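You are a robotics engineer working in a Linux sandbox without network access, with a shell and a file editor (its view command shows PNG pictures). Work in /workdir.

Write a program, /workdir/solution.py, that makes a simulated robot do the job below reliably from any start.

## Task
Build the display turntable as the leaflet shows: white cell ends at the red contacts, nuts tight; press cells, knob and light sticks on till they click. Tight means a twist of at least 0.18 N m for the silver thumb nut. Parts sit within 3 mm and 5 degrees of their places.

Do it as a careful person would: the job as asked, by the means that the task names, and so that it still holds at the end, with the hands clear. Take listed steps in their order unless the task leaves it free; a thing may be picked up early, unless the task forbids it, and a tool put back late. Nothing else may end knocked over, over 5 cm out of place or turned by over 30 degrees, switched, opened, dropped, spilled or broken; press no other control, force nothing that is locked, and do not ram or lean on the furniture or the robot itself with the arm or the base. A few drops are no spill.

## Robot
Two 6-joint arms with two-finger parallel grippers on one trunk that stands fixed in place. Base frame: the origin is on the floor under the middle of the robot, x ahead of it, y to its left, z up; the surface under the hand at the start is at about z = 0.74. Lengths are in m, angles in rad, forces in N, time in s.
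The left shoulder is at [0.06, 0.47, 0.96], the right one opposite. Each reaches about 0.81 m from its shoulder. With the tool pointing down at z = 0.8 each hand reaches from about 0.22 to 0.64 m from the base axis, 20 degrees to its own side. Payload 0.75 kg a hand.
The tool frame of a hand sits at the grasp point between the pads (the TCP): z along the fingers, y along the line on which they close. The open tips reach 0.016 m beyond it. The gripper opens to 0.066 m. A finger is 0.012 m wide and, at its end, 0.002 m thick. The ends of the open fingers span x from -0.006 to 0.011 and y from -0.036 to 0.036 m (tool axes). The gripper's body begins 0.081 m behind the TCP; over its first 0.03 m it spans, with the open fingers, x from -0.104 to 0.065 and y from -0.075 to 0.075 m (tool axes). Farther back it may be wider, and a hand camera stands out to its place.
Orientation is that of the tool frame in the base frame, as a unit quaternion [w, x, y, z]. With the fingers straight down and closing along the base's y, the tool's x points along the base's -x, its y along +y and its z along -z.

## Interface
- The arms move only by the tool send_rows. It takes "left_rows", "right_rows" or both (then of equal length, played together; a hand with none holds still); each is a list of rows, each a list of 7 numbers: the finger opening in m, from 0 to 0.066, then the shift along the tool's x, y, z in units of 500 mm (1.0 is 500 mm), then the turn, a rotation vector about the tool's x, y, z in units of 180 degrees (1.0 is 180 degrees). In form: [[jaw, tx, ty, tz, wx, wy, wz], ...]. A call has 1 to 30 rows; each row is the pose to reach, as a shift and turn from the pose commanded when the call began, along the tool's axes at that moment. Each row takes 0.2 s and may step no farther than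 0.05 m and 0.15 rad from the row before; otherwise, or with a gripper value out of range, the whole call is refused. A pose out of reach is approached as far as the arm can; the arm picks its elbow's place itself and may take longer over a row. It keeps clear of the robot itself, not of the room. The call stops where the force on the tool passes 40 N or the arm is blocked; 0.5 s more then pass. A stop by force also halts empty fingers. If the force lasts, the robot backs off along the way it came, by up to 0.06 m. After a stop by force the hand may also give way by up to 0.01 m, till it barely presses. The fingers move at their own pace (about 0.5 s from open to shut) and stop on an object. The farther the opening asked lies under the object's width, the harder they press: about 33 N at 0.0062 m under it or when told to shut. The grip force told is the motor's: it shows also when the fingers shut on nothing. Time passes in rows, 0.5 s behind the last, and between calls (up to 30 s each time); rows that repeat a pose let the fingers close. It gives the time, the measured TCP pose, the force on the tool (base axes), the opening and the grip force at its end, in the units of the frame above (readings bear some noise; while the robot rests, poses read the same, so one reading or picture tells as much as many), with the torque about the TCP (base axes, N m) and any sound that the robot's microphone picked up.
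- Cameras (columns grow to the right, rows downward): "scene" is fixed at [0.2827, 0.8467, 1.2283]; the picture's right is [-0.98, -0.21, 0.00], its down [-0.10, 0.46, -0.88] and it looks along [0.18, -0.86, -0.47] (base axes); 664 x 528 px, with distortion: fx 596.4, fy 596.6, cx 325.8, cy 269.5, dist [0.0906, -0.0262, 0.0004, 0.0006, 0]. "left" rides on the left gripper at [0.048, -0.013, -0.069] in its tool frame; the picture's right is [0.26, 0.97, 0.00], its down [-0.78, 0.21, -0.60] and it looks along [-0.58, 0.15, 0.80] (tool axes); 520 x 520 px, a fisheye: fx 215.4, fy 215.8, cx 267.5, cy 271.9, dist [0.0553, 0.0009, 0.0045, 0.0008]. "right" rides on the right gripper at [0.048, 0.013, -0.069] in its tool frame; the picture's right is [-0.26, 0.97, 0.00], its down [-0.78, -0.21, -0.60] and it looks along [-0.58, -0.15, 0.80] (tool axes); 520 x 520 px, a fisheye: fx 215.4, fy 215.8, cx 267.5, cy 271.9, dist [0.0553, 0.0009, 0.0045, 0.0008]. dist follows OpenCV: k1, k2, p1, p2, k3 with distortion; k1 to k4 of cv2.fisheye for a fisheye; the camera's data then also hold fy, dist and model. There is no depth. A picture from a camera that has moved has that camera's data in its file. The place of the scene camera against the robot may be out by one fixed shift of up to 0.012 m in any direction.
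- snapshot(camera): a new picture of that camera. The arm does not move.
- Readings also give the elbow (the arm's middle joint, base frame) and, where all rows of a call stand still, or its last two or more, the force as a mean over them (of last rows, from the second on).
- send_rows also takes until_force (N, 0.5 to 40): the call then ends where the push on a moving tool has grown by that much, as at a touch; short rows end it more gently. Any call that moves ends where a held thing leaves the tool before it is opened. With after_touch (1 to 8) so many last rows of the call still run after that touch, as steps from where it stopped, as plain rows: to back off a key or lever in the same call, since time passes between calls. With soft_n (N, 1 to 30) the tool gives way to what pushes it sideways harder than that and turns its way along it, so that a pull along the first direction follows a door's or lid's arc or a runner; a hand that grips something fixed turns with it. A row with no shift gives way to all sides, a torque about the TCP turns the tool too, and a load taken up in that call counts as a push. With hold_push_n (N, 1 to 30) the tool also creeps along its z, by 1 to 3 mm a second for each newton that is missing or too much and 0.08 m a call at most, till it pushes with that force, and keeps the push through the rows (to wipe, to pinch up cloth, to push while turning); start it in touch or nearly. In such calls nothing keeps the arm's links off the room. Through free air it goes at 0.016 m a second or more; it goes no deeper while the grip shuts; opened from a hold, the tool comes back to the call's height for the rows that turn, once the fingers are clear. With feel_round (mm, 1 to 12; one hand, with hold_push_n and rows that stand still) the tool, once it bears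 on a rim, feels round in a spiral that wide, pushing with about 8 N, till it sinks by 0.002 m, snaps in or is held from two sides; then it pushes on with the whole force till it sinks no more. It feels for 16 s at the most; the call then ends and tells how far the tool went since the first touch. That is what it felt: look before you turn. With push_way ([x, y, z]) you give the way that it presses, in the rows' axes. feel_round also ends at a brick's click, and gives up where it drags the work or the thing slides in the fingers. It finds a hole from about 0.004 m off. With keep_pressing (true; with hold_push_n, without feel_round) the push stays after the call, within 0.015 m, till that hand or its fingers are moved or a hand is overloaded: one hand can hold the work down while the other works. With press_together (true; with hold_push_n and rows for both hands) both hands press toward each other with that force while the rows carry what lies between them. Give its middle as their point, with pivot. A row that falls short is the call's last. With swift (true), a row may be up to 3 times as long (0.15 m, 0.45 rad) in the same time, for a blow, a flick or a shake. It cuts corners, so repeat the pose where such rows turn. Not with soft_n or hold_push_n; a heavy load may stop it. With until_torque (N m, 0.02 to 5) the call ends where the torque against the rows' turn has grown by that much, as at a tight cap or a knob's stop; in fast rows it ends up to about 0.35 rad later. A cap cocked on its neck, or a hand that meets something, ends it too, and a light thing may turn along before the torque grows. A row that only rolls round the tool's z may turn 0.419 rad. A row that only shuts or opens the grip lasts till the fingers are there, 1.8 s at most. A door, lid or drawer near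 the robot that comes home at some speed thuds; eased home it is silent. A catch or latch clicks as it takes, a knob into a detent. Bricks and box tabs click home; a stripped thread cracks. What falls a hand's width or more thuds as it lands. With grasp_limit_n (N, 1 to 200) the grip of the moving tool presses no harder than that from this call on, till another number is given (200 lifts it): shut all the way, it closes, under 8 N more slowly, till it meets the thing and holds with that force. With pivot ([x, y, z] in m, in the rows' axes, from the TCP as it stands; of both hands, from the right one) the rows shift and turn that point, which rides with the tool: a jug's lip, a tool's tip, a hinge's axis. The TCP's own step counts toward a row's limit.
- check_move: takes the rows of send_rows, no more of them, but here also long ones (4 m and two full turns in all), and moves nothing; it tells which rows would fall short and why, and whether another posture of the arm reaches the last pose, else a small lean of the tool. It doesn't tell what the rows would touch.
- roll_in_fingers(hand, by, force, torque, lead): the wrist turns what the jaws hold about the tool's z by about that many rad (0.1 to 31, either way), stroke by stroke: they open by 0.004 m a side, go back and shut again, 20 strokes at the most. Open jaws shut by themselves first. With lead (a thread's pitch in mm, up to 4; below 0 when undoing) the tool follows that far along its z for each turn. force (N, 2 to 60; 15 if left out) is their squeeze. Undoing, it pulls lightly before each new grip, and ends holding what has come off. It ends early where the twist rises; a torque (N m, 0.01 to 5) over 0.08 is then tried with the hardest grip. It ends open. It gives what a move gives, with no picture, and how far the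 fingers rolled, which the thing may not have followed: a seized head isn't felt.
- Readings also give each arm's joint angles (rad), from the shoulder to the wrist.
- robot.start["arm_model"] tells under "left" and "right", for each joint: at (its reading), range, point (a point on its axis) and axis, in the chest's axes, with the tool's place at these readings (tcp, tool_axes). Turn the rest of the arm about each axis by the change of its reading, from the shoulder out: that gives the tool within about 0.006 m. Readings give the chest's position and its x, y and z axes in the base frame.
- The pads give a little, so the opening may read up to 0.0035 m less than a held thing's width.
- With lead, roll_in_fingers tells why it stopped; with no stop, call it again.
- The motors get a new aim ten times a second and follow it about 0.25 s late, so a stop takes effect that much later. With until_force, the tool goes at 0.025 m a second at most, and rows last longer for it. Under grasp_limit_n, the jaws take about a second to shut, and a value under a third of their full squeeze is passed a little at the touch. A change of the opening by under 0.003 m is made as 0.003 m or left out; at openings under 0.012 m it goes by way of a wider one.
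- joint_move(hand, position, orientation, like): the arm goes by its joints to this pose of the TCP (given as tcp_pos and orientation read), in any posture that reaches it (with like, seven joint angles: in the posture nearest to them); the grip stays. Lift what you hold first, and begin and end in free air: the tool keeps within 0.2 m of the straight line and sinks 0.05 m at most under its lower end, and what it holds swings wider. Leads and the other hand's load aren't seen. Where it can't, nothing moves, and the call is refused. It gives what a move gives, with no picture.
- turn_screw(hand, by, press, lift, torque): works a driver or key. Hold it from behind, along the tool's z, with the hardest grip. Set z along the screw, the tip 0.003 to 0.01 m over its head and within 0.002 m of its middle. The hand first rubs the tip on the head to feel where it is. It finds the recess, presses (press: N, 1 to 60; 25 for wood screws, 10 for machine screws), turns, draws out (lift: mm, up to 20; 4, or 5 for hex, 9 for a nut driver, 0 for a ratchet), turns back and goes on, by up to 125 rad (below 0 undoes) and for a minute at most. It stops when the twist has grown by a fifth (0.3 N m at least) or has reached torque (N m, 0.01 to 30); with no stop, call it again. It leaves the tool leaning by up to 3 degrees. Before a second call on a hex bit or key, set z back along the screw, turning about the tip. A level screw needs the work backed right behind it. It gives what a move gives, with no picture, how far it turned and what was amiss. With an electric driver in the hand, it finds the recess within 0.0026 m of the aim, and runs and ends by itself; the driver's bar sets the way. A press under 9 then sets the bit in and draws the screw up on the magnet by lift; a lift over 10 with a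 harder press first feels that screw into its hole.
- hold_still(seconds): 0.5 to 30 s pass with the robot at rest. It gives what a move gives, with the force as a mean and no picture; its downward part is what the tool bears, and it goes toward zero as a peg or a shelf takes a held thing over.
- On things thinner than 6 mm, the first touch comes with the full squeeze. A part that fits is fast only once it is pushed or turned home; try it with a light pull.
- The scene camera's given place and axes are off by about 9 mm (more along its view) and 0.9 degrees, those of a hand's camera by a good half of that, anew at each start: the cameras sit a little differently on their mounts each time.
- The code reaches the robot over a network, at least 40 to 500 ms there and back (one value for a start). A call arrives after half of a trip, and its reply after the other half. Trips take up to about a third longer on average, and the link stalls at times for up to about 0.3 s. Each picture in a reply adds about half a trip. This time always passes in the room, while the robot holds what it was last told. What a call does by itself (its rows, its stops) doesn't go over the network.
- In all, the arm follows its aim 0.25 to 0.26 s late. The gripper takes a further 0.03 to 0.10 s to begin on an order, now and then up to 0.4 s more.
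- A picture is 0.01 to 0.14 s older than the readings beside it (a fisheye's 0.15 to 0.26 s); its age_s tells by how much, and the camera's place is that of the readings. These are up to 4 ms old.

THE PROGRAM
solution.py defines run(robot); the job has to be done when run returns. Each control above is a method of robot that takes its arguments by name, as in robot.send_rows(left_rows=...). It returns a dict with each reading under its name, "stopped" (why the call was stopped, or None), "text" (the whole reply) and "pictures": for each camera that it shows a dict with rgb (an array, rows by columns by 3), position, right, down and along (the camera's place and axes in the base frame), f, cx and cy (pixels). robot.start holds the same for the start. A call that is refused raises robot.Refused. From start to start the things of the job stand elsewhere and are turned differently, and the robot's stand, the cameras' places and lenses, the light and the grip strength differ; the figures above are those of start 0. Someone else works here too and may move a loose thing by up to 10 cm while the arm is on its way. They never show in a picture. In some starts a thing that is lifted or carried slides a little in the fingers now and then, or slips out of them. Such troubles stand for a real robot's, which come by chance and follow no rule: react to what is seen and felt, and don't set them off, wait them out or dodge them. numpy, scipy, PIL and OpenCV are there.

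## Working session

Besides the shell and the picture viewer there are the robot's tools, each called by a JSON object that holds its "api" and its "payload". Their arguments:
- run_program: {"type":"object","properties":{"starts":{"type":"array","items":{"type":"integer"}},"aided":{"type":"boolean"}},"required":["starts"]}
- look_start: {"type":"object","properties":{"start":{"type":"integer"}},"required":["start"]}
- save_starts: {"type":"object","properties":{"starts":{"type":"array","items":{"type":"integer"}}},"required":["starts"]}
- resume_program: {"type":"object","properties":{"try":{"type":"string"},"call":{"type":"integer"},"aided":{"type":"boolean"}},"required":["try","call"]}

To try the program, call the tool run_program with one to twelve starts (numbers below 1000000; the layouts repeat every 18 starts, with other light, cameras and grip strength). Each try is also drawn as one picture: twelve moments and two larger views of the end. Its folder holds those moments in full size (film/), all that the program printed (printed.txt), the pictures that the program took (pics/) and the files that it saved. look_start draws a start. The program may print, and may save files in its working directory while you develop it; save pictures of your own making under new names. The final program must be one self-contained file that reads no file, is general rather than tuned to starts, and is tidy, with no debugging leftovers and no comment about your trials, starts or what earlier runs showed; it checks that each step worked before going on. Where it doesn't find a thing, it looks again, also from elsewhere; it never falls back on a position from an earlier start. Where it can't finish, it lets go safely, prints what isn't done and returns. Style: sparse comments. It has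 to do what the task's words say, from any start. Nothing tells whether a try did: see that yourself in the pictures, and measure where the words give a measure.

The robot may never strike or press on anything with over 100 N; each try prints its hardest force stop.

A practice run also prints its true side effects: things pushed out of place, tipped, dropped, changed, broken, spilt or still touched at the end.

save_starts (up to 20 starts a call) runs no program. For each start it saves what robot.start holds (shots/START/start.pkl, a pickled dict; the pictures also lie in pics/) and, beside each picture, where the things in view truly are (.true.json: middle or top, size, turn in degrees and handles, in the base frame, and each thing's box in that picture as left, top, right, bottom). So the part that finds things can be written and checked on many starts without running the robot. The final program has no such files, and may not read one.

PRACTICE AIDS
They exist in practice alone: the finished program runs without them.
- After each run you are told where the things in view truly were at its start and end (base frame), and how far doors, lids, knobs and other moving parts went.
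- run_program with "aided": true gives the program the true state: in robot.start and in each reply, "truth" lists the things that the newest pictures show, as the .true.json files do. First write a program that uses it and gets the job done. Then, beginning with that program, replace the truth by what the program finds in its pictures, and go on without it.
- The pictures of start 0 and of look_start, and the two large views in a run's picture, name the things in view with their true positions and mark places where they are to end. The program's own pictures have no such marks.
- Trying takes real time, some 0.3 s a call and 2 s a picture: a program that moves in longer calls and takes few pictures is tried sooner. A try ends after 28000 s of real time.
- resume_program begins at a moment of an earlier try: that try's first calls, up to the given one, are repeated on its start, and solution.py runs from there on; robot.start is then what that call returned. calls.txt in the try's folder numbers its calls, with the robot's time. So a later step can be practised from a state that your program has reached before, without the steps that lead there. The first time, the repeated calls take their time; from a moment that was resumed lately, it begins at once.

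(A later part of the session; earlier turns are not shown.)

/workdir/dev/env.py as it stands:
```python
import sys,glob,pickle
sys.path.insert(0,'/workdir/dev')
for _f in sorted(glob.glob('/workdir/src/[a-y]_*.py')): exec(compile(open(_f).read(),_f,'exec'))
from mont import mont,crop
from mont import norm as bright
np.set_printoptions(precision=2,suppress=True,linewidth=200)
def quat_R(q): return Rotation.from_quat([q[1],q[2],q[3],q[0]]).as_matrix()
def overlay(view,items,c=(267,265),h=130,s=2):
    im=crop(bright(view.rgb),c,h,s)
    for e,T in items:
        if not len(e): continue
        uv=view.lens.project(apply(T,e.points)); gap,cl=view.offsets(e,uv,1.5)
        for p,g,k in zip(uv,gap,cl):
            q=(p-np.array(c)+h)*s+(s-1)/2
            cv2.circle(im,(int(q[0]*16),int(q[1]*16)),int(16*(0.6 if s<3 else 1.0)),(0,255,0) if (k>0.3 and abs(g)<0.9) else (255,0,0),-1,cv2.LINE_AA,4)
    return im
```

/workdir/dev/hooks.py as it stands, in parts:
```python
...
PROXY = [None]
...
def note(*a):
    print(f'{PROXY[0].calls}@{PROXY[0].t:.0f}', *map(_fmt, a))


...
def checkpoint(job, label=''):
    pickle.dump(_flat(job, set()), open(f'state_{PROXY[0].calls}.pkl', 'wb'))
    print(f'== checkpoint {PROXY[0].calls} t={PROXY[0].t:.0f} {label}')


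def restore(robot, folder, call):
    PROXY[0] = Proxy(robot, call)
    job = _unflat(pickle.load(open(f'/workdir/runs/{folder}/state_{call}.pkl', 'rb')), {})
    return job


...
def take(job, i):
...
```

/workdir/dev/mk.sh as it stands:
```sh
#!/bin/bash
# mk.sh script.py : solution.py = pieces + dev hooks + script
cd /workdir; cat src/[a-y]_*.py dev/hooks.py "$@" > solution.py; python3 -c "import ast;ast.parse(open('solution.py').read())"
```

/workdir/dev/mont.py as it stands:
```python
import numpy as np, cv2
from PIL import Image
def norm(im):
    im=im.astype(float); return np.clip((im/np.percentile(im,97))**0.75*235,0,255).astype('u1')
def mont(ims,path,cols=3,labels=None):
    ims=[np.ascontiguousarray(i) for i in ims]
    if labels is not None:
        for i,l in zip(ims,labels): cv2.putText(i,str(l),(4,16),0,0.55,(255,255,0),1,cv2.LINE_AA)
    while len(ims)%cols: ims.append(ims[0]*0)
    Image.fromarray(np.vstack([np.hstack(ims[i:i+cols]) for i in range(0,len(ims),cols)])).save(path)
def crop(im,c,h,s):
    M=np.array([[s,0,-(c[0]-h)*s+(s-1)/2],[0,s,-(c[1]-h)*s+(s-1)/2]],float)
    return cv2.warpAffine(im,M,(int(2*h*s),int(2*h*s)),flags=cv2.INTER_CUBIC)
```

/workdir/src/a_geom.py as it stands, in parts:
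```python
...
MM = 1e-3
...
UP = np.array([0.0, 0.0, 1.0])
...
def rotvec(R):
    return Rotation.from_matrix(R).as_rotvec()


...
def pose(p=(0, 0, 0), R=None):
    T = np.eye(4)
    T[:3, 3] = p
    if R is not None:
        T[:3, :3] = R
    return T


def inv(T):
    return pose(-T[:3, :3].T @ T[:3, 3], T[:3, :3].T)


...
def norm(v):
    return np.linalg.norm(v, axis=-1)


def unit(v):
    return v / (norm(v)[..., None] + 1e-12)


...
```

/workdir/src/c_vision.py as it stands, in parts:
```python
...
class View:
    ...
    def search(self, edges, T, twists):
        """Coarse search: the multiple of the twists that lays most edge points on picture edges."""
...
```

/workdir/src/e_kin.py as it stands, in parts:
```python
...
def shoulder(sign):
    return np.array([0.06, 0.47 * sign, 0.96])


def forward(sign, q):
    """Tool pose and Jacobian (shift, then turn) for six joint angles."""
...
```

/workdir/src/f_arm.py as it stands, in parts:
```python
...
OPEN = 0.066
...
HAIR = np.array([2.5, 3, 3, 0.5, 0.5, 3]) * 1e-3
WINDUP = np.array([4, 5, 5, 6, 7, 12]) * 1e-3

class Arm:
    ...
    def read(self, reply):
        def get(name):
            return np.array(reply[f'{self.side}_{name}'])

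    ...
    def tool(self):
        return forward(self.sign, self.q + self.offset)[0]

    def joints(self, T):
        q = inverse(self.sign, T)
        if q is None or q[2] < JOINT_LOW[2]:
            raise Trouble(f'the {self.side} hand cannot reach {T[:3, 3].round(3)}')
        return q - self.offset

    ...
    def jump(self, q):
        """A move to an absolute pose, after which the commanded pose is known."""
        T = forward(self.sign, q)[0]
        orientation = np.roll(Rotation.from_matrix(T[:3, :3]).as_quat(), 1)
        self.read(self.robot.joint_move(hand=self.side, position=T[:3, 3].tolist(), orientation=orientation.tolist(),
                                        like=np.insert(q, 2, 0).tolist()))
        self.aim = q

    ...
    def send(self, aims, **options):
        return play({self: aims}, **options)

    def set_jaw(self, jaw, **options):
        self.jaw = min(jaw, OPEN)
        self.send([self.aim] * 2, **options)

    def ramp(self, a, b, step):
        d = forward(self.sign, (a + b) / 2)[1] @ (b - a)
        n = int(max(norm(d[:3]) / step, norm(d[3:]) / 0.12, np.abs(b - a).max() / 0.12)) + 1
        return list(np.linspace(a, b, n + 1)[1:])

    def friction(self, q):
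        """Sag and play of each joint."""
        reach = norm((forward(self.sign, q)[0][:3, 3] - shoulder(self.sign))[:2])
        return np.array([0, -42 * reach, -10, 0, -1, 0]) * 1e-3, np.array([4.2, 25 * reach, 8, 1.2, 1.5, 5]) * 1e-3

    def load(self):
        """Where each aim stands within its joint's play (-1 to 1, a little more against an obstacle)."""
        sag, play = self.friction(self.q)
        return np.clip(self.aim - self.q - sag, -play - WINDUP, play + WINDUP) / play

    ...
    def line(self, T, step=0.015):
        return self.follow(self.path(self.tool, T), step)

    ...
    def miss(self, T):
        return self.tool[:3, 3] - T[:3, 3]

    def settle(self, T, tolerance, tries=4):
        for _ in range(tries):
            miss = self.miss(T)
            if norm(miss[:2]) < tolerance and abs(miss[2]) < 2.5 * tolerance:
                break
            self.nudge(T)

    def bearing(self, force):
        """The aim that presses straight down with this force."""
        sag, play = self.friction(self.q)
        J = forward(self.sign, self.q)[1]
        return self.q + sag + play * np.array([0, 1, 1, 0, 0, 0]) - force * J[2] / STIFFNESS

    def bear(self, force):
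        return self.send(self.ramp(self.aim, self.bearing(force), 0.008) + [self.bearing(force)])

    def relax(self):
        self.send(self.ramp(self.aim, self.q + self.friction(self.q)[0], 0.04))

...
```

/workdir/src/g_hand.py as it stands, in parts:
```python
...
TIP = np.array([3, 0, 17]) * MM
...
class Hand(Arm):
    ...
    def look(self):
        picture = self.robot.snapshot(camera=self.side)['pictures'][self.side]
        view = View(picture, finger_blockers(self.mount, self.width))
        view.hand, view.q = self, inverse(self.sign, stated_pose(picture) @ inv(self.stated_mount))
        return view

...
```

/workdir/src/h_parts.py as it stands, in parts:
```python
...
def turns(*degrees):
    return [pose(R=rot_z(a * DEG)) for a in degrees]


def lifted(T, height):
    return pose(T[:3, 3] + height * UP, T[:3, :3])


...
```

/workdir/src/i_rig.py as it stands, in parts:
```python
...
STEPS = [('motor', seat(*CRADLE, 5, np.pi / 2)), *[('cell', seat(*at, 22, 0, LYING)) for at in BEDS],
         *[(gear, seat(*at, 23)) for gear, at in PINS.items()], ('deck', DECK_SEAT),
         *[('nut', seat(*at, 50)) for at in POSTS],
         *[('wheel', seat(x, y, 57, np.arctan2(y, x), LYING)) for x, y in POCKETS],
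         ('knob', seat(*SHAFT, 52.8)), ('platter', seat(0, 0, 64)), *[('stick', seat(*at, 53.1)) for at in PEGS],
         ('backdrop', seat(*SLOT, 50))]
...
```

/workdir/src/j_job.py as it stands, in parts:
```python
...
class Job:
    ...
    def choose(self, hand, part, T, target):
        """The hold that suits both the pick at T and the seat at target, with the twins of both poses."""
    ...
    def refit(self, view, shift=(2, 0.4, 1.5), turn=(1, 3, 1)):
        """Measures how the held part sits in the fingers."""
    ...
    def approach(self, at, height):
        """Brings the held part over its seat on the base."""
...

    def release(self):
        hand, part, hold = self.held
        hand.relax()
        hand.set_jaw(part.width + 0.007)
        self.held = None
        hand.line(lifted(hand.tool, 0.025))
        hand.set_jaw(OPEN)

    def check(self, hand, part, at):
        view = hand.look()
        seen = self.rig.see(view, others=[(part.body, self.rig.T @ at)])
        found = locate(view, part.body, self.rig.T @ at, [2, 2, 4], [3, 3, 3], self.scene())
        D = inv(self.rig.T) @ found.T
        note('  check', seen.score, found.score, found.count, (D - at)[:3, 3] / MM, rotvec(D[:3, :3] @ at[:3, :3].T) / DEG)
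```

View /workdir/dev/m1.png

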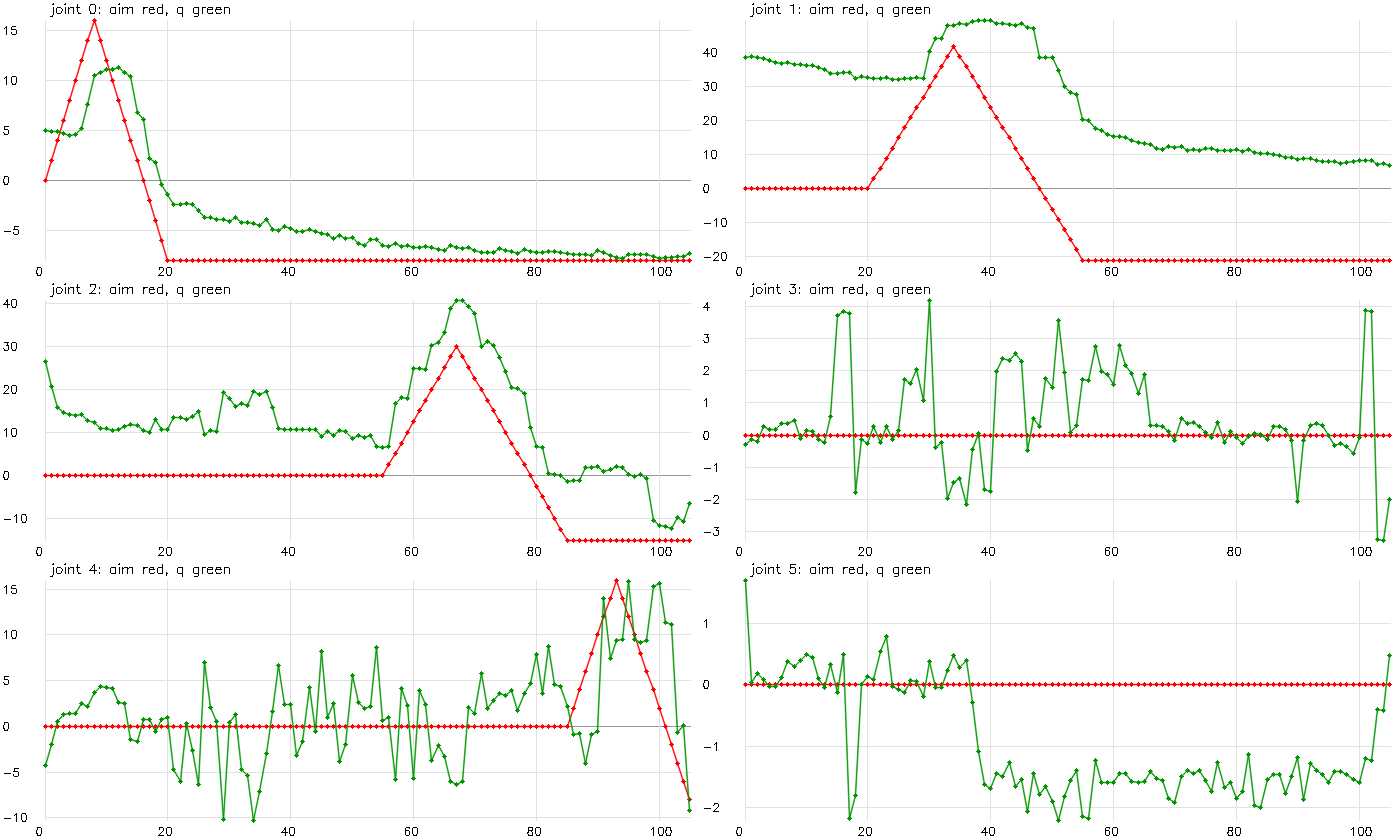

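```bash
cd /workdir
cd dev && python3 - <<'E'
from env import *
for run in ('020','021'):
    M=pickle.load(open(glob.glob(f'/workdir/runs/{run}*/moves.pkl')[0],'rb'))
    A=np.array([m['aims'][-1] for m in M]); Q=np.array([m['q'] for m in M])
    rng=range(22,66) if run=='020' else []
    for i in list(rng)+([*range(124,181)] if run=='020' else []):
        m=M[i]; T,J=forward(-1,Q[i]); tau=J.T@np.r_[m['force'],m['torque']]
        print(i,((A[i]-A[0])*1e3).round(1)[[1,4,5]],'res',((Q[i]-A[i])*1e3).round(1),'tau',tau.round(2)[[1,2,4]])
E
```

```text
22 [0. 0. 0.] res [ 5.2 32.1 11.6 -0.2 -1.7 -1.4] tau [ 0.89  0.26 -0.19]
23 [0. 0. 0.] res [ 4.5 32.4 10.7  2.2  1.2 -1.4] tau [ 1.63  0.84 -0.03]
24 [0. 0. 0.] res [ 4.7 31.4 11.9  3.3 -0.3 -1.4] tau [ 0.67 -0.05 -0.42]
25 [0. 0. 0.] res [ 5.1 30.8 11.6  4.  -0.3 -1.8] tau [ 0.39 -0.17 -0.39]
26 [2.5 0.  0. ] res [ 4.5 28.6 10.4  3.7  0.3 -2. ] tau [0.75 0.67 0.35]
27 [5. 0. 0.] res [ 4.3 25.5 11.2  3.7 -0.4 -2.1] tau [-0.42 -1.21 -1.02]
28 [7.5 0.  0. ] res [ 3.8 23.6 10.7  3.5 -3.1 -1.7] tau [-0.64 -1.61 -1.31]
29 [10.  0.  0.] res [ 4.3 20.9 14.4  0.5 -2.3 -1.7] tau [1.06 1.03 0.5 ]
30 [12.5  0.   0. ] res [ 4.2 18.4 13.7 -1.7  0.7 -1.7] tau [0.6  0.6  0.35]
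31 [15.  0.  0.] res [ 4.3 16.  13.5 -1.7  0.5 -1.6] tau [0.83 1.04 0.68]
32 [17.5  0.   0. ] res [ 4.2 13.3 14.  -1.7 -0.7 -1.6] tau [0.5  0.49 0.3 ]
33 [20.  0.  0.] res [ 3.7 10.1 17.4 -1.3 -7.9 -1. ] tau [-0.6  -1.31 -1.02]
34 [22.5  0.   0. ] res [ 3.7  9.5 15.4 -1.4  1.4 -1.4] tau [1.24 2.19 1.73]
35 [25.  0.  0.] res [ 3.8  7.3 14.9 -1.9 -1.5  2. ] tau [0.18 1.08 1.05]
36 [27.5  0.   0. ] res [ 3.8 11.6 14.5 -1.7  3.2  0.7] tau [2.06 3.44 2.56]
37 [30.  0.  0.] res [ 3.8 10.  14.5 -1.7 -0.2  0.8] tau [0.61 1.79 1.64]
38 [32.5  0.   0. ] res [ 3.6 16.2  6.9 -1.4  6.4  0.5] tau [1.39 2.9  2.34]
39 [35.  0.  0.] res [ 3.5 14.9  6.7 -1.5  4.4  0.7] tau [0.64 1.22 1.01]
40 [37.5  0.   0. ] res [ 3.5 12.7  6.7 -1.7  1.1  0.8] tau [-0.66  0.22  0.63]
41 [40.  0.  0.] res [ 3.4 10.9  7.6 -1.9 -2.1  0.4] tau [-1.27 -1.03 -0.36]
42 [37.5  0.   0. ] res [ 3.  14.8  7.7 -1.5  2.8  0.6] tau [1.29 2.53 1.99]
43 [35.  0.  0.] res [ 2.8 17.6  7.2 -1.5  5.8  0.5] tau [0.87 1.92 1.59]
44 [32.5  0.   0. ] res [ 2.8 20.3  7.3 -1.6  3.8  0.6] tau [0.36 0.31 0.18]
45 [30.  0.  0.] res [ 2.8 22.9  7.2 -1.5  4.9  0.5] tau [0.53 1.11 0.91]
46 [27.5  0.   0. ] res [ 3.2 25.5  6.8 -1.4  6.2  0.6] tau [1.41 1.88 1.2 ]
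47 [25.  0.  0.] res [ 2.8 27.6  7.5 -2.3  1.3  0.7] tau [-0.21 -1.51 -1.44]
48 [22.5  0.   0. ] res [ 2.9 29.6  8.8 -2.3 -0.8  0.8] tau [-0.33 -1.85 -1.77]
49 [20.  0.  0.] res [ 2.7 32.  17.9 -0.5 -5.8  0.1] tau [ 0.22 -1.66 -1.88]
50 [17.5  0.   0. ] res [ 1.9 33.9 18.2  2.1 -2.6  0.5] tau [ 0.78 -0.75 -1.26]
51 [15.  0.  0.] res [ 1.8 36.2 17.5  2.2  1.1  0.3] tau [ 1.87  0.57 -0.4 ]
52 [12.5  0.   0. ] res [ 2.1 38.3 17.6  1.7  3.5  0.4] tau [2.22 1.18 0.01]
53 [10.  0.  0.] res [ 2.1 39.9 17.1  2.2 -0.8  0.4] tau [ 1.44 -0.27 -1.01]
54 [7.5 0.  0. ] res [ 1.5 42.7 15.4  3.2  0.8  0. ] tau [ 2.46  0.69 -0.62]
55 [5. 0. 0.] res [ 2.  45.   5.8  3.4  7.6  0.1] tau [ 1.91  0.89 -0.07]
56 [2.5 0.  0. ] res [ 1.8 46.9  5.7  0.6  5.9  0.3] tau [ 1.53  0.12 -0.74]
57 [0. 0. 0.] res [ 1.7 41.3  7.1  2.6  2.3  0.5] tau [ 0.62 -1.86 -2.28]
58 [-2.5  0.   0. ] res [ 1.4 40.8  6.9  2.4  3.5  0.3] tau [1.53 0.85 0.07]
59 [-5.  0.  0.] res [ 1.4 43.2  5.   3.5  8.2  0.4] tau [2.15 1.48 0.4 ]
60 [-7.5  0.   0. ] res [ 1.4 46.2  2.7  0.1  8.2 -1.2] tau [2.09 1.35 0.31]
61 [-10.   0.   0.] res [ 1.2 48.3 -1.7  0.  12.1 -1.1] tau [2.27 1.31 0.14]
62 [-12.5   0.    0. ] res [ 0.9 44.8  0.   1.8  2.7 -1.6] tau [ 0.3  -1.45 -1.73]
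63 [-15.   0.   0.] res [ 0.8 47.  -0.3  1.7  5.8 -1.7] tau [ 0.98 -1.07 -1.72]
64 [-17.5   0.    0. ] res [ 0.6 48.8 -0.1  1.8  7.5 -1.8] tau [ 0.11 -1.68 -1.91]
65 [-20.   0.   0.] res [ 1.1 41.3 10.6 -2.1 -2.7 -1.5] tau [-0.62 -2.73 -2.55]
124 [-20.   0.   0.] res [ 0.3 29.2 -3.1  2.7  9.9  0.2] tau [ 0.19 -0.13 -0.23]
125 [-20.   0.   0.] res [ 0.3 29.2 -3.1  4.2  9.9  0.2] tau [0.8  0.84 0.46]
126 [-20.    1.5   0. ] res [ 0.4 28.8 -2.6  4.2  7.   0.2] tau [-0.52 -1.35 -1.15]
127 [-20.   3.   0.] res [ 0.6 28.6  9.4  4.3 -0.4 -0. ] tau [-0.26 -1.98 -1.96]
128 [-20.    4.5   0. ] res [ 0.7 28.1 10.5  2.3 -2.6  0.2] tau [ 0.49 -0.65 -0.97]
129 [-20.   6.   0.] res [ 0.7 27.9 16.8  2.4 -9.3  0.5] tau [-0.6  -1.84 -1.63]
130 [-20.    7.5   0. ] res [ 0.6 28.  15.6  0.6 -5.5  0.5] tau [0.8  0.69 0.27]
131 [-20.   9.   0.] res [ 0.5 27.5 16.   0.1 -6.   0.4] tau [ 1.12  0.56 -0.04]
132 [-20.   10.5   0. ] res [ 0.4 27.4 15.8  0.  -7.5  0.3] tau [ 0.69  0.19 -0.19]
133 [-20.  12.   0.] res [ 0.5 27.4 15.6  0.  -9.1  0.3] tau [ 0.92  0.35 -0.12]
134 [-20.   13.5   0. ] res [ 0.7 28.1  4.6  0.5  5.4  0.5] tau [1.87 2.53 1.7 ]
135 [-20.  15.   0.] res [ 0.7 28.1  3.6  0.5  5.   0.4] tau [ 0.78  0.24 -0.09]
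136 [-20.   16.5   0. ] res [ 0.8 27.4  4.9  0.4 -0.5  0.5] tau [-0.8  -1.65 -1.3 ]
137 [-20.  18.   0.] res [ 0.8 27.4  4.9  0.4 -2.   0.5] tau [ 0.27 -0.3  -0.48]
138 [-20.   16.5   0. ] res [ 0.9 27.1  5.5  0.5 -0.8  0.6] tau [-0.39 -0.91 -0.76]
139 [-20.  15.   0.] res [ 0.9 27.1  5.5  0.5  0.7  0.6] tau [ 0.1  -0.54 -0.63]
140 [-20.   13.5   0. ] res [ 0.9 27.1  5.5  0.5  2.2  0.6] tau [ 0.33 -0.2  -0.4 ]
141 [-20.  12.   0.] res [ 0.9 27.   5.7 -1.4  0.6 -0.1] tau [-0.78 -1.71 -1.4 ]
142 [-20.   10.5   0. ] res [ 1.  27.2  5.5 -1.5  1.9 -0. ] tau [ 0.37 -0.71 -0.95]
143 [-20.   9.   0.] res [ 0.9 26.8  6.2 -1.6  3.2 -0. ] tau [ 0.17 -0.52 -0.64]
144 [-20.    7.5   0. ] res [ 1.1 27.   5.8 -1.5  5.2 -0. ] tau [0.62 1.3  1.04]
145 [-20.   6.   0.] res [ 0.9 26.9  5.7 -1.6  6.7 -0.1] tau [1.24 1.66 1.09]
146 [-20.    4.5   0. ] res [ 0.9 26.7  5.7 -1.6  8.3 -0.1] tau [1.23 1.5  0.92]
147 [-20.   3.   0.] res [ 1.  26.4 13.4  0.3 -2.2  0.5] tau [-0.74 -1.96 -1.66]
148 [-20.    1.5   0. ] res [ 1.1 26.6 13.3 -1.7 -0.7  0.6] tau [-0.26 -1.89 -1.86]
149 [-20.   0.   0.] res [ 1.1 26.4 13.3 -1.7  0.9  0.6] tau [1.06 0.65 0.08]
150 [-20.   -1.5   0. ] res [ 1.  26.7 12.9 -1.6  5.6  0.5] tau [1.72 2.03 1.22]
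151 [-20.  -3.   0.] res [ 1.  27.5  7.1 -1.5 11.1  0.6] tau [1.66 2.15 1.39]
152 [-20.   -4.5   0. ] res [ 1.3 26.3 12.3 -1.7 -3.7  0.5] tau [-0.58 -2.19 -2.02]
153 [-20.  -6.   0.] res [ 1.1 25.7 13.9 -1.7 -4.   0.5] tau [-0.65 -2.12 -1.9 ]
154 [-20.   -7.5   0. ] res [ 1.2 26.1 13.1 -1.7 -1.6  0.5] tau [ 0.3  -0.47 -0.68]
155 [-20.  -9.   0.] res [ 1.2 25.9 13.  -1.7  0.7  0.5] tau [ 0.2  -0.07 -0.14]
156 [-20.   -9.    2.5] res [ 1.2 25.9 13.  -1.7  0.7 -2. ] tau [0.3  0.13 0.02]
157 [-20.  -9.   5.] res [ 1.2 25.8 13.  -1.7  0.7 -4.5] tau [ 0.37 -0.07 -0.25]
158 [-20.   -9.    7.5] res [ 1.1 25.9 12.7 -1.7  2.1 -7.1] tau [1.84 2.   1.13]
159 [-20.  -9.  10.] res [ 1.4 25.4 13.  -1.   0.6 -7.2] tau [ 0.53  0.01 -0.24]
160 [-20.   -9.   12.5] res [ 1.3 25.4 12.8 -1.2 -1.2 -9. ] tau [-0.14 -0.63 -0.62]
161 [-20.  -9.  15.] res [  1.3  25.4  12.8  -1.2  -1.2 -11.5] tau [ 0.4  -0.34 -0.61]
162 [-20.   -9.   17.5] res [  0.9  25.2  12.7   0.   -1.1 -14.3] tau [-0.34 -0.8  -0.65]
163 [-20.  -9.  20.] res [ 0.9 25.2 12.5 -4.4  0.4 -2.4] tau [1.27 1.22 0.57]
164 [-20.   -9.   22.5] res [ 1.1 25.2 12.2 -4.8  2.3 -4.9] tau [1.28 1.66 1.05]
165 [-20.  -9.  25.] res [ 0.7 25.4 11.1 -2.4  2.6 -3.6] tau [2.   2.6  1.71]
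166 [-20.   -9.   22.5] res [ 0.8 25.2 10.9 -2.4  2.6 -1.1] tau [1.82 2.32 1.5 ]
167 [-20.  -9.  20.] res [ 0.8 26.1  3.4 -3.2  8.   1. ] tau [1.83 2.59 1.79]
168 [-20.   -9.   17.5] res [ 0.8 25.9  3.5 -3.1  7.3  3.5] tau [0.6  1.13 0.91]
169 [-20.  -9.  15.] res [ 0.9 25.9 -1.9 -2.5 12.7  0.9] tau [1.66 2.59 1.89]
170 [-20.   -9.   12.5] res [ 0.7 25.8 -1.6 -1.9 10.1  3.4] tau [-0.19  0.01  0.12]
171 [-20.  -9.  10.] res [ 0.7 25.8 -1.6 -1.9 10.1  5.9] tau [0.64 0.67 0.37]
172 [-20.   -9.    7.5] res [ 1.4 26.1 -1.8 -1.2  9.9  3.6] tau [ 0.41  0.07 -0.12]
173 [-20.  -9.   5.] res [ 1.4 26.2 -1.8 -1.2  9.8  6.1] tau [ 0.01 -0.07 -0.06]
174 [-20.   -9.    2.5] res [ 1.3 26.  -1.7  0.5  9.8  4.6] tau [ 0.02 -0.13 -0.11]
175 [-20.  -9.   0.] res [ 1.3 25.5 -0.3  0.4  6.6  7.2] tau [-0.36 -1.5  -1.39]
176 [-20.   -9.   -2.5] res [ 0.6 25.9 -0.2  1.6  4.6  4.2] tau [-0.73 -1.58 -1.28]
177 [-20.  -9.  -5.] res [ 0.7 25.8  0.  -1.4  4.9  5.6] tau [ 0.09 -0.89 -1.  ]
178 [-20.   -9.   -7.5] res [ 0.8 25.9  0.4 -1.6  5.   7.3] tau [-0.49 -1.34 -1.19]
179 [-20.  -9. -10.] res [ 1.  25.7  1.7 -1.6  4.3  9.9] tau [-0.72 -1.46 -1.19]
180 [-20.   -9.  -12.5] res [ 1.  25.8  1.9 -1.5  4.8 12.4] tau [-0.17 -1.08 -1.09]
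```

```bash
cd /workdir
cat >> dev/hooks.py <<'E'


def said(n=400):
    txt = PROXY[0].last.get('text', '')
    print('   >', ' | '.join(l for l in txt.split('\n') if l and not any(l.startswith(x) for x in ('t:', 'left', 'right', 'chest')))[:n])


def tell(name, side):
    o = PROXY[0].snapshot(camera=side)
    print('   truth', [(t['centre'], t['tilt'], t['yaw']) for t in o['truth'] if t['name'] == name])
E
cat > dev/x5.py <<'E'

def main(robot):
    job = restore(robot, '019_start1', 135)
    for i in (1, 2):
        if i == 1: hand, part, _ = job.held; at = inv(job.rig.T) @ job.choose(hand, part, hand.tool @ inv(job.held[2]), job.rig.T @ STEPS[1][1])[2]; at = STEPS[1][1] @ turns(min((0, -8, 8, -16, 16), key=lambda a: norm(rotvec((job.rig.T @ STEPS[1][1] @ turns(a)[0] @ job.held[2])[:3, :3] @ hand.tool[:3, :3].T))))[0]
        else:
            hand, part, at = take(job, i); job.approach(at, part.entry + 0.003)
        T = job.rig.T @ at @ job.held[2]
        if i == 2: hand.line(pose(hand.tool[:3, 3] + job.rig.T[:3, 0] * 0.0025, hand.tool[:3, :3]))
        note('before', hand.miss(T) / MM)
        o = hand.read(PROXY[0].send_rows(right_rows=[[0, 0, 0, 0, 0, 0, 0]] * 3, hold_push_n=8, feel_round=4, push_way=(hand.tool[:3, :3].T @ -UP).tolist())); said()
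        note('felt', hand.miss(T) / MM, hand.force)
        hand.read(PROXY[0].send_rows(right_rows=[[0.033, 0, 0, 0, 0, 0, 0]] * 2)); note('opened', hand.miss(T) / MM); hand.jaw = 0.033; job.held = None
        hand.jump(hand.joints(lifted(T, 0.03)) + hand.friction(hand.q)[0]); note('up', hand.miss(T) / MM); tell('round cell', 'right')
        hand.set_jaw(0.008)
        P = pose((job.rig.T @ at)[:3, 3] + 0.0115 * UP, T[:3, :3]) @ pose(-TIP)
        hand.line(lifted(P, 0.004)); hand.settle(lifted(P, 0.004), 1 * MM, 2); hand.line(P); note('touch', hand.miss(P) / MM)
        for f in (6, 12, 18, 24, 30, 35):
            hand.heard = ''; hand.bear(f); note('  bear', f, hand.miss(P) / MM, hand.force)
            if 'click' in hand.heard: break
        hand.relax(); hand.line(lifted(P, 0.02)); hand.set_jaw(OPEN); job.check(hand, part, at); tell('round cell', 'right')
        job.rig.built.append(('cell', at)); checkpoint(job)
E
dev/mk.sh dev/x5.py
```

```text
(no output)
```

{"api": "resume_program", "payload": {"try": "019_start1", "call": 135, "aided": true}}

```text
start 1: the program ran to its end; ended at 328 s after 57 calls; force stops 1, the hardest at 42 N; side effects: none; picture: runs/022_start1/film.png
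truly, at the start (base frame, m): turntable base middle [0.556, 0.069, 0.77], turned -103.0 degrees; gear motor middle [0.485, -0.2, 0.757], turned 0.0 degrees; green gear middle [0.56, -0.122, 0.754], turned -90.0 degrees; blue gear middle [0.485, -0.122, 0.754], turned -90.0 degrees; orange gear middle [0.643, -0.122, 0.768], turned -90.0 degrees; plywood deck middle [0.555, 0.365, 0.763], turned -90.0 degrees; red wheel middle [0.39, 0.455, 0.751], turned -90.0 degrees; red wheel middle [0.39, 0.395, 0.751], turned -90.0 degrees; red wheel middle [0.39, 0.335, 0.751], turned -90.0 degrees; red wheel middle [0.39, 0.275, 0.751], turned -90.0 degrees; round platter middle [0.669, -0.299, 0.766], turned 172.0 degrees; green backdrop middle [0.673, 0.365, 0.794], turned -90.0 degrees; round cell middle [0.404, -0.155, 0.757], turned -90.0 degrees; round cell middle [0.404, -0.255, 0.757], turned -90.0 degrees; silver thumb nut middle [0.435, 0.455, 0.752], turned -90.0 degrees; silver thumb nut middle [0.435, 0.395, 0.752], turned -90.0 degrees
truly, at the end (base frame, m): turntable base middle [0.405, 0.051, 0.77], turned 88.0 degrees; gear motor middle [0.411, 0.119, 0.759], turned 178.0 degrees; green gear middle [0.559, -0.122, 0.754], turned -90.0 degrees; blue gear middle [0.484, -0.122, 0.754], turned -90.0 degrees; orange gear middle [0.642, -0.122, 0.768], turned -90.0 degrees; plywood deck middle [0.555, 0.365, 0.763], turned -90.0 degrees; red wheel middle [0.39, 0.455, 0.751], turned -90.0 degrees; red wheel middle [0.39, 0.395, 0.751], turned -90.0 degrees; red wheel middle [0.39, 0.335, 0.751], turned -90.0 degrees; red wheel middle [0.39, 0.275, 0.751], turned -90.0 degrees; round platter middle [0.668, -0.299, 0.766], turned 172.0 degrees; green backdrop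 middle [0.673, 0.365, 0.794], turned -90.0 degrees; round cell middle [0.381, -0.016, 0.763], turned 89.0 degrees; round cell middle [0.477, -0.014, 0.759], turned 16.0 degrees; silver thumb nut middle [0.435, 0.455, 0.752], turned -90.0 degrees; silver thumb nut middle [0.435, 0.395, 0.752], turned -90.0 degrees
 is held from two sides; the commanded pose is now the measured one
   > the right tool went since the first touch: [-0.0025, 0.0001, -0.0057] | stopped in row 3 (right hand): it sank and bears again, or is held from two sides; the commanded pose is now the measured one
136@245 felt [1.1 -2.2 2.9] [-0.3 -1.3 2.0]
137@247 opened [1.1 -2.1 3.0]
138@248 up [-0.5 -4.9 19.3]
   truth [([0.382, -0.016, 0.766], 5, 88.0), ([0.404, -0.255, 0.757], 5, -90.0)]
144@254 touch [0.8 1.1 2.7]
145@255   bear 6 [0.8 1.2 1.7] [1.1 1.8 8.6]
146@257   bear 12 [0.5 1.5 -1.0] [-0.6 -1.0 14.2]
147@258   bear 18 [0.5 1.6 -1.0] [2.0 1.7 21.7]
148@259   bear 24 [0.5 1.6 -1.0] [2.9 4.2 28.7]
149@261   bear 30 [0.5 1.6 -1.1] [3.3 6.2 34.8]
150@262   bear 35 [0.5 1.6 -1.1] [3.8 5.4 39.3]
154@266   check 0.769 0.875 73 [0.2 -0.2 -2.1] [-0.0 2.9 0.2]
   truth [([0.381, -0.016, 0.763], 8, 89.0), ([0.404, -0.255, 0.757], 5, -90.0)]
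== checkpoint 155 t=266 
158@276 pick cell 0.467 93 [0.1 -1.3 -2.4] [0.1 0.0 0.8] lean 0
162@282   gripped [-0.7 -0.0 -1.1] 24.2
166@292   in hand 0.573 52 [-0.6 0.4 -0.3] [0.0 0.1 0.7]
171@298   over seat 0.692 [-0.8 -0.7 -0.5] [-0.3 0.0 -0.9]
172@300 before [0.9 1.4 20.3]
   #173 send_rows: the right tool went since the first touch: [0.0029, 0.0007, -0.0069] | stopped in row 3 (right hand): it sank and bears again, or is held from two sides; the commanded pose is now the measured one
   > the right tool went since the first touch: [0.0029, 0.0007, -0.0069] | stopped in row 3 (right hand): it sank and bears again, or is held from two sides; the commanded pose is now the measured one
173@305 felt [4.9 4.4 10.4] [-0.4 -0.1 1.6]
174@306 opened [4.9 4.5 10.4]
175@307 up [2.7 -1.2 23.5]
   truth [([0.381, -0.016, 0.763], 10, 89.0), ([0.427, -0.012, 0.772], 35, 99.0)]
181@314 touch [7.3 -2.9 8.3]
182@316   bear 6 [7.4 -3.0 8.2] [2.8 5.9 11.5]
183@317   bear 12 [7.3 -5.8 6.4] [3.0 2.8 14.8]
184@318   bear 18 [7.8 -8.8 4.4] [4.0 3.2 20.7]
185@320   bear 24 [8.3 -12.3 2.3] [-0.8 -2.0 25.2]
186@321   bear 30 [10.6 -21.7 -6.6] [5.1 4.7 30.9]
   #187 send_rows: stops so far: 1, the hardest at 42 N | stopped in row 4 (right hand): the force on the tool passed its limit at 42 N (the readings are from after the stop); the commanded pose is now the measured one
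187@323   bear 35 [10.9 -21.8 -6.6] [1.3 0.6 3.2]
191@327   check 0.712 0.13 87 [4.6 -1.7 10.8] [0.5 2.4 -0.5]
   truth [([0.381, -0.016, 0.763], 10, 89.0), ([0.477, -0.014, 0.759], 101, 16.0)]
== checkpoint 192 t=327
```

```bash
cd /workdir
python3 - <<'E'
p='src/f_arm.py'; s=open(p).read()
s=s.replace('''    def relax(self):''','''    def rub(self, offsets, force=3.0):
        """Slides the tool through these offsets (x, y, turn) by waist and wrist alone, bearing lightly."""
        J, start = forward(self.sign, self.q)[1][[0, 1, 5]][:, [0, 4, 5]], self.bearing(force)
        aims, last = [self.aim], np.zeros(3)
        for move in np.linalg.solve(J, np.transpose(offsets)).T:
            aim = start.copy()
            aim[[0, 4, 5]] += move + np.clip(3 * (move - last), -DRAG, DRAG)
            aims += self.ramp(aims[-1], aim, 0.0035)
            last = move
        return self.send(aims[1:])

    def relax(self):''')
s=s.replace("WINDUP = ","DRAG = np.array([7, 9, 8]) * 1e-3\nWINDUP = ")
s=s.replace("np.array([4.2, 25 * reach, 8, 1.2, 1.5, 5])","np.array([4.2, 25 * reach, 8, 1.2, 2.5, 5])")
open(p,'w').write(s)

p='src/j_job.py'; s=open(p).read()
s=s.replace('''    def release(self):''','''    def lower(self, T):
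        """Lowers the tool to T, rubbing the part about where it catches on its seat's rim."""
        hand, part, hold = self.held
        out = unit((T[:3, 3] - shoulder(hand.sign)) * [1, 1, 0])
        across = np.cross(UP, out)
        hand.line(lifted(T, max(part.entry - 0.007, -0.003)), 0.005)
        note('  landed', hand.miss(T) @ np.array([out, across, UP]).T / MM)
        for reach in (2.0, 3.0):
            if hand.miss(T)[2] < part.entry - 0.0032:
                break
            centre = -hand.miss(T) * [1, 1, 0]
            hand.rub([centre + reach * MM * ((-1) ** k * out + 0.7 * side * across) for k, side in enumerate([0, 0, 0.5, 1, 0.5, 0, -0.5, -1, -0.5])] + [centre])
            note('  rubbed', hand.miss(T) @ np.array([out, across, UP]).T / MM)
        if hand.miss(T)[2] < part.entry - 0.0032 and part.entry > 0.005:
            hand.line(lifted(T, -0.002), 0.006)
            note('  down', hand.miss(T) @ np.array([out, across, UP]).T / MM)
        return hand.miss(T)[2]

    def release(self):''')
open(p,'w').write(s)
E
cat >> dev/hooks.py <<'E'


def trials(job, at, n, spread=2.5, seed=0):
    hand, part, hold = job.held; rng = np.random.default_rng(seed)
    for k in range(n):
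        T = job.rig.T @ at @ job.held[2]; d = np.r_[rng.uniform(-spread, spread, 2), 0] * MM
        out = unit((T[:3, 3] - shoulder(hand.sign)) * [1, 1, 0]); A = np.array([out, np.cross(UP, out), UP])
        S = pose(T[:3, 3] + d @ A, T[:3, :3])
        hand.line(lifted(S, part.entry + 0.004)); hand.settle(lifted(S, part.entry + 0.004), 0.7 * MM, 1)
        hand.line(lifted(S, max(part.entry - 0.007, -0.003)), 0.005)
        note('trial', d[:2] / MM, '->', A @ hand.miss(T) / MM)
        hand.line(lifted(S, part.entry + 0.010))


def finish(job, i, hand, part, at):
    job.check(hand, part, at); job.rig.built.append((STEPS[i][0], at)); checkpoint(job, f'done {i}')
E
cat > dev/x5.py <<'E'

def main(robot):
    job = restore(robot, '022_start1', 155)
    hand, part, at = take(job, 2); job.approach(at, part.entry + 0.003); checkpoint(job)
    for d in (2.5, -2.5, 0):
        T = job.rig.T @ at @ job.held[2]; S = pose(T[:3, 3] + job.rig.T[:3, 0] * d * MM, T[:3, :3])
        hand.line(lifted(S, part.entry + 0.003)); hand.settle(lifted(S, part.entry + 0.003), 0.7 * MM, 2)
        note('offset', d); job.lower(S if d else T); job.refit(hand.look(), (2, 0.4, 2), (1, 10, 1))
        if d: hand.line(lifted(T, part.entry + 0.012)); job.refit(hand.look(), (2, 0.4, 2), (1, 10, 1))
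    job.release(); job.check(hand, part, at); tell('round cell', 'right')
E
dev/mk.sh dev/x5.py
```

```text
(no output)
```

{"api": "resume_program", "payload": {"try": "022_start1", "call": 155, "aided": true}}

```text
start 1: the program ran to its end; ended at 339 s after 44 calls; force stops 0; side effects: none; picture: runs/023_start1/film.png
truly, at the start (base frame, m): turntable base middle [0.556, 0.069, 0.77], turned -103.0 degrees; gear motor middle [0.485, -0.2, 0.757], turned 0.0 degrees; green gear middle [0.56, -0.122, 0.754], turned -90.0 degrees; blue gear middle [0.485, -0.122, 0.754], turned -90.0 degrees; orange gear middle [0.643, -0.122, 0.768], turned -90.0 degrees; plywood deck middle [0.555, 0.365, 0.763], turned -90.0 degrees; red wheel middle [0.39, 0.455, 0.751], turned -90.0 degrees; red wheel middle [0.39, 0.395, 0.751], turned -90.0 degrees; red wheel middle [0.39, 0.335, 0.751], turned -90.0 degrees; red wheel middle [0.39, 0.275, 0.751], turned -90.0 degrees; round platter middle [0.669, -0.299, 0.766], turned 172.0 degrees; green backdrop middle [0.673, 0.365, 0.794], turned -90.0 degrees; round cell middle [0.404, -0.155, 0.757], turned -90.0 degrees; round cell middle [0.404, -0.255, 0.757], turned -90.0 degrees; silver thumb nut middle [0.435, 0.455, 0.752], turned -90.0 degrees; silver thumb nut middle [0.435, 0.395, 0.752], turned -90.0 degrees
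truly, at the end (base frame, m): turntable base middle [0.404, 0.05, 0.77], turned 88.0 degrees; gear motor middle [0.411, 0.117, 0.759], turned 177.0 degrees; green gear middle [0.56, -0.122, 0.754], turned -90.0 degrees; blue gear middle [0.485, -0.122, 0.754], turned -90.0 degrees; orange gear middle [0.643, -0.122, 0.768], turned -90.0 degrees; plywood deck middle [0.555, 0.365, 0.763], turned -90.0 degrees; red wheel middle [0.39, 0.455, 0.751], turned -90.0 degrees; red wheel middle [0.39, 0.395, 0.751], turned -90.0 degrees; red wheel middle [0.39, 0.335, 0.751], turned -90.0 degrees; red wheel middle [0.39, 0.275, 0.751], turned -90.0 degrees; round platter middle [0.668, -0.299, 0.766], turned 172.0 degrees; green backdrop middle [0.673, 0.365, 0.794], turned -90.0 degrees; round cell middle [0.379, -0.017, 0.763], turned 88.0 degrees; round cell middle [0.423, -0.019, 0.77], turned 91.0 degrees; silver thumb nut middle [0.435, 0.455, 0.752], turned -90.0 degrees; silver thumb nut middle [0.435, 0.395, 0.752], turned -90.0 degrees
158@276 pick cell 0.529 93 [-0.1 -1.6 -2.7] [0.5 -0.0 0.3] lean 0
161@281   gripped [0.7 0.8 -1.2] 24.2
165@291   in hand 0.632 54 [0.2 0.4 -0.7] [0.0 0.6 0.7]
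170@297   over seat 0.654 [0.2 1.5 -0.3] [0.4 1.3 2.3]
== checkpoint 170 t=297 
172@299 offset 2.5
173@300   landed [-0.1 -0.9 14.8]
174@307   rubbed [-4.7 -2.0 7.1]
175@308   down [-3.3 -2.7 6.3]
176@308   in hand 0.753 54 [-1.1 -0.3 1.0] [0.1 -9.3 -0.6]
178@310   in hand 0.516 56 [1.1 0.3 -1.1] [-0.0 2.1 0.6]
181@315 offset -2.5
182@316   landed [-2.1 1.5 8.3]
183@317   down [-0.4 0.5 5.6]
184@317   in hand 0.742 52 [-0.6 -0.2 0.7] [0.0 0.4 -0.1]
186@319   in hand 0.763 52 [0.6 0.3 -0.6] [0.0 0.4 0.1]
189@323 offset 0
190@324   landed [2.2 0.4 14.8]
191@331   rubbed [-3.7 0.2 5.9]
192@332   down [-3.5 -0.2 4.4]
193@332   in hand 0.873 47 [-0.6 -0.4 0.4] [0.0 -6.7 -0.2]
198@338   check 0.712 0.935 85 [-0.1 -0.1 4.4] [0.0 -5.1 1.8]
   truth [([0.379, -0.017, 0.763], 10, 88.0), ([0.423, -0.019, 0.77], 8, 91.0)]
```

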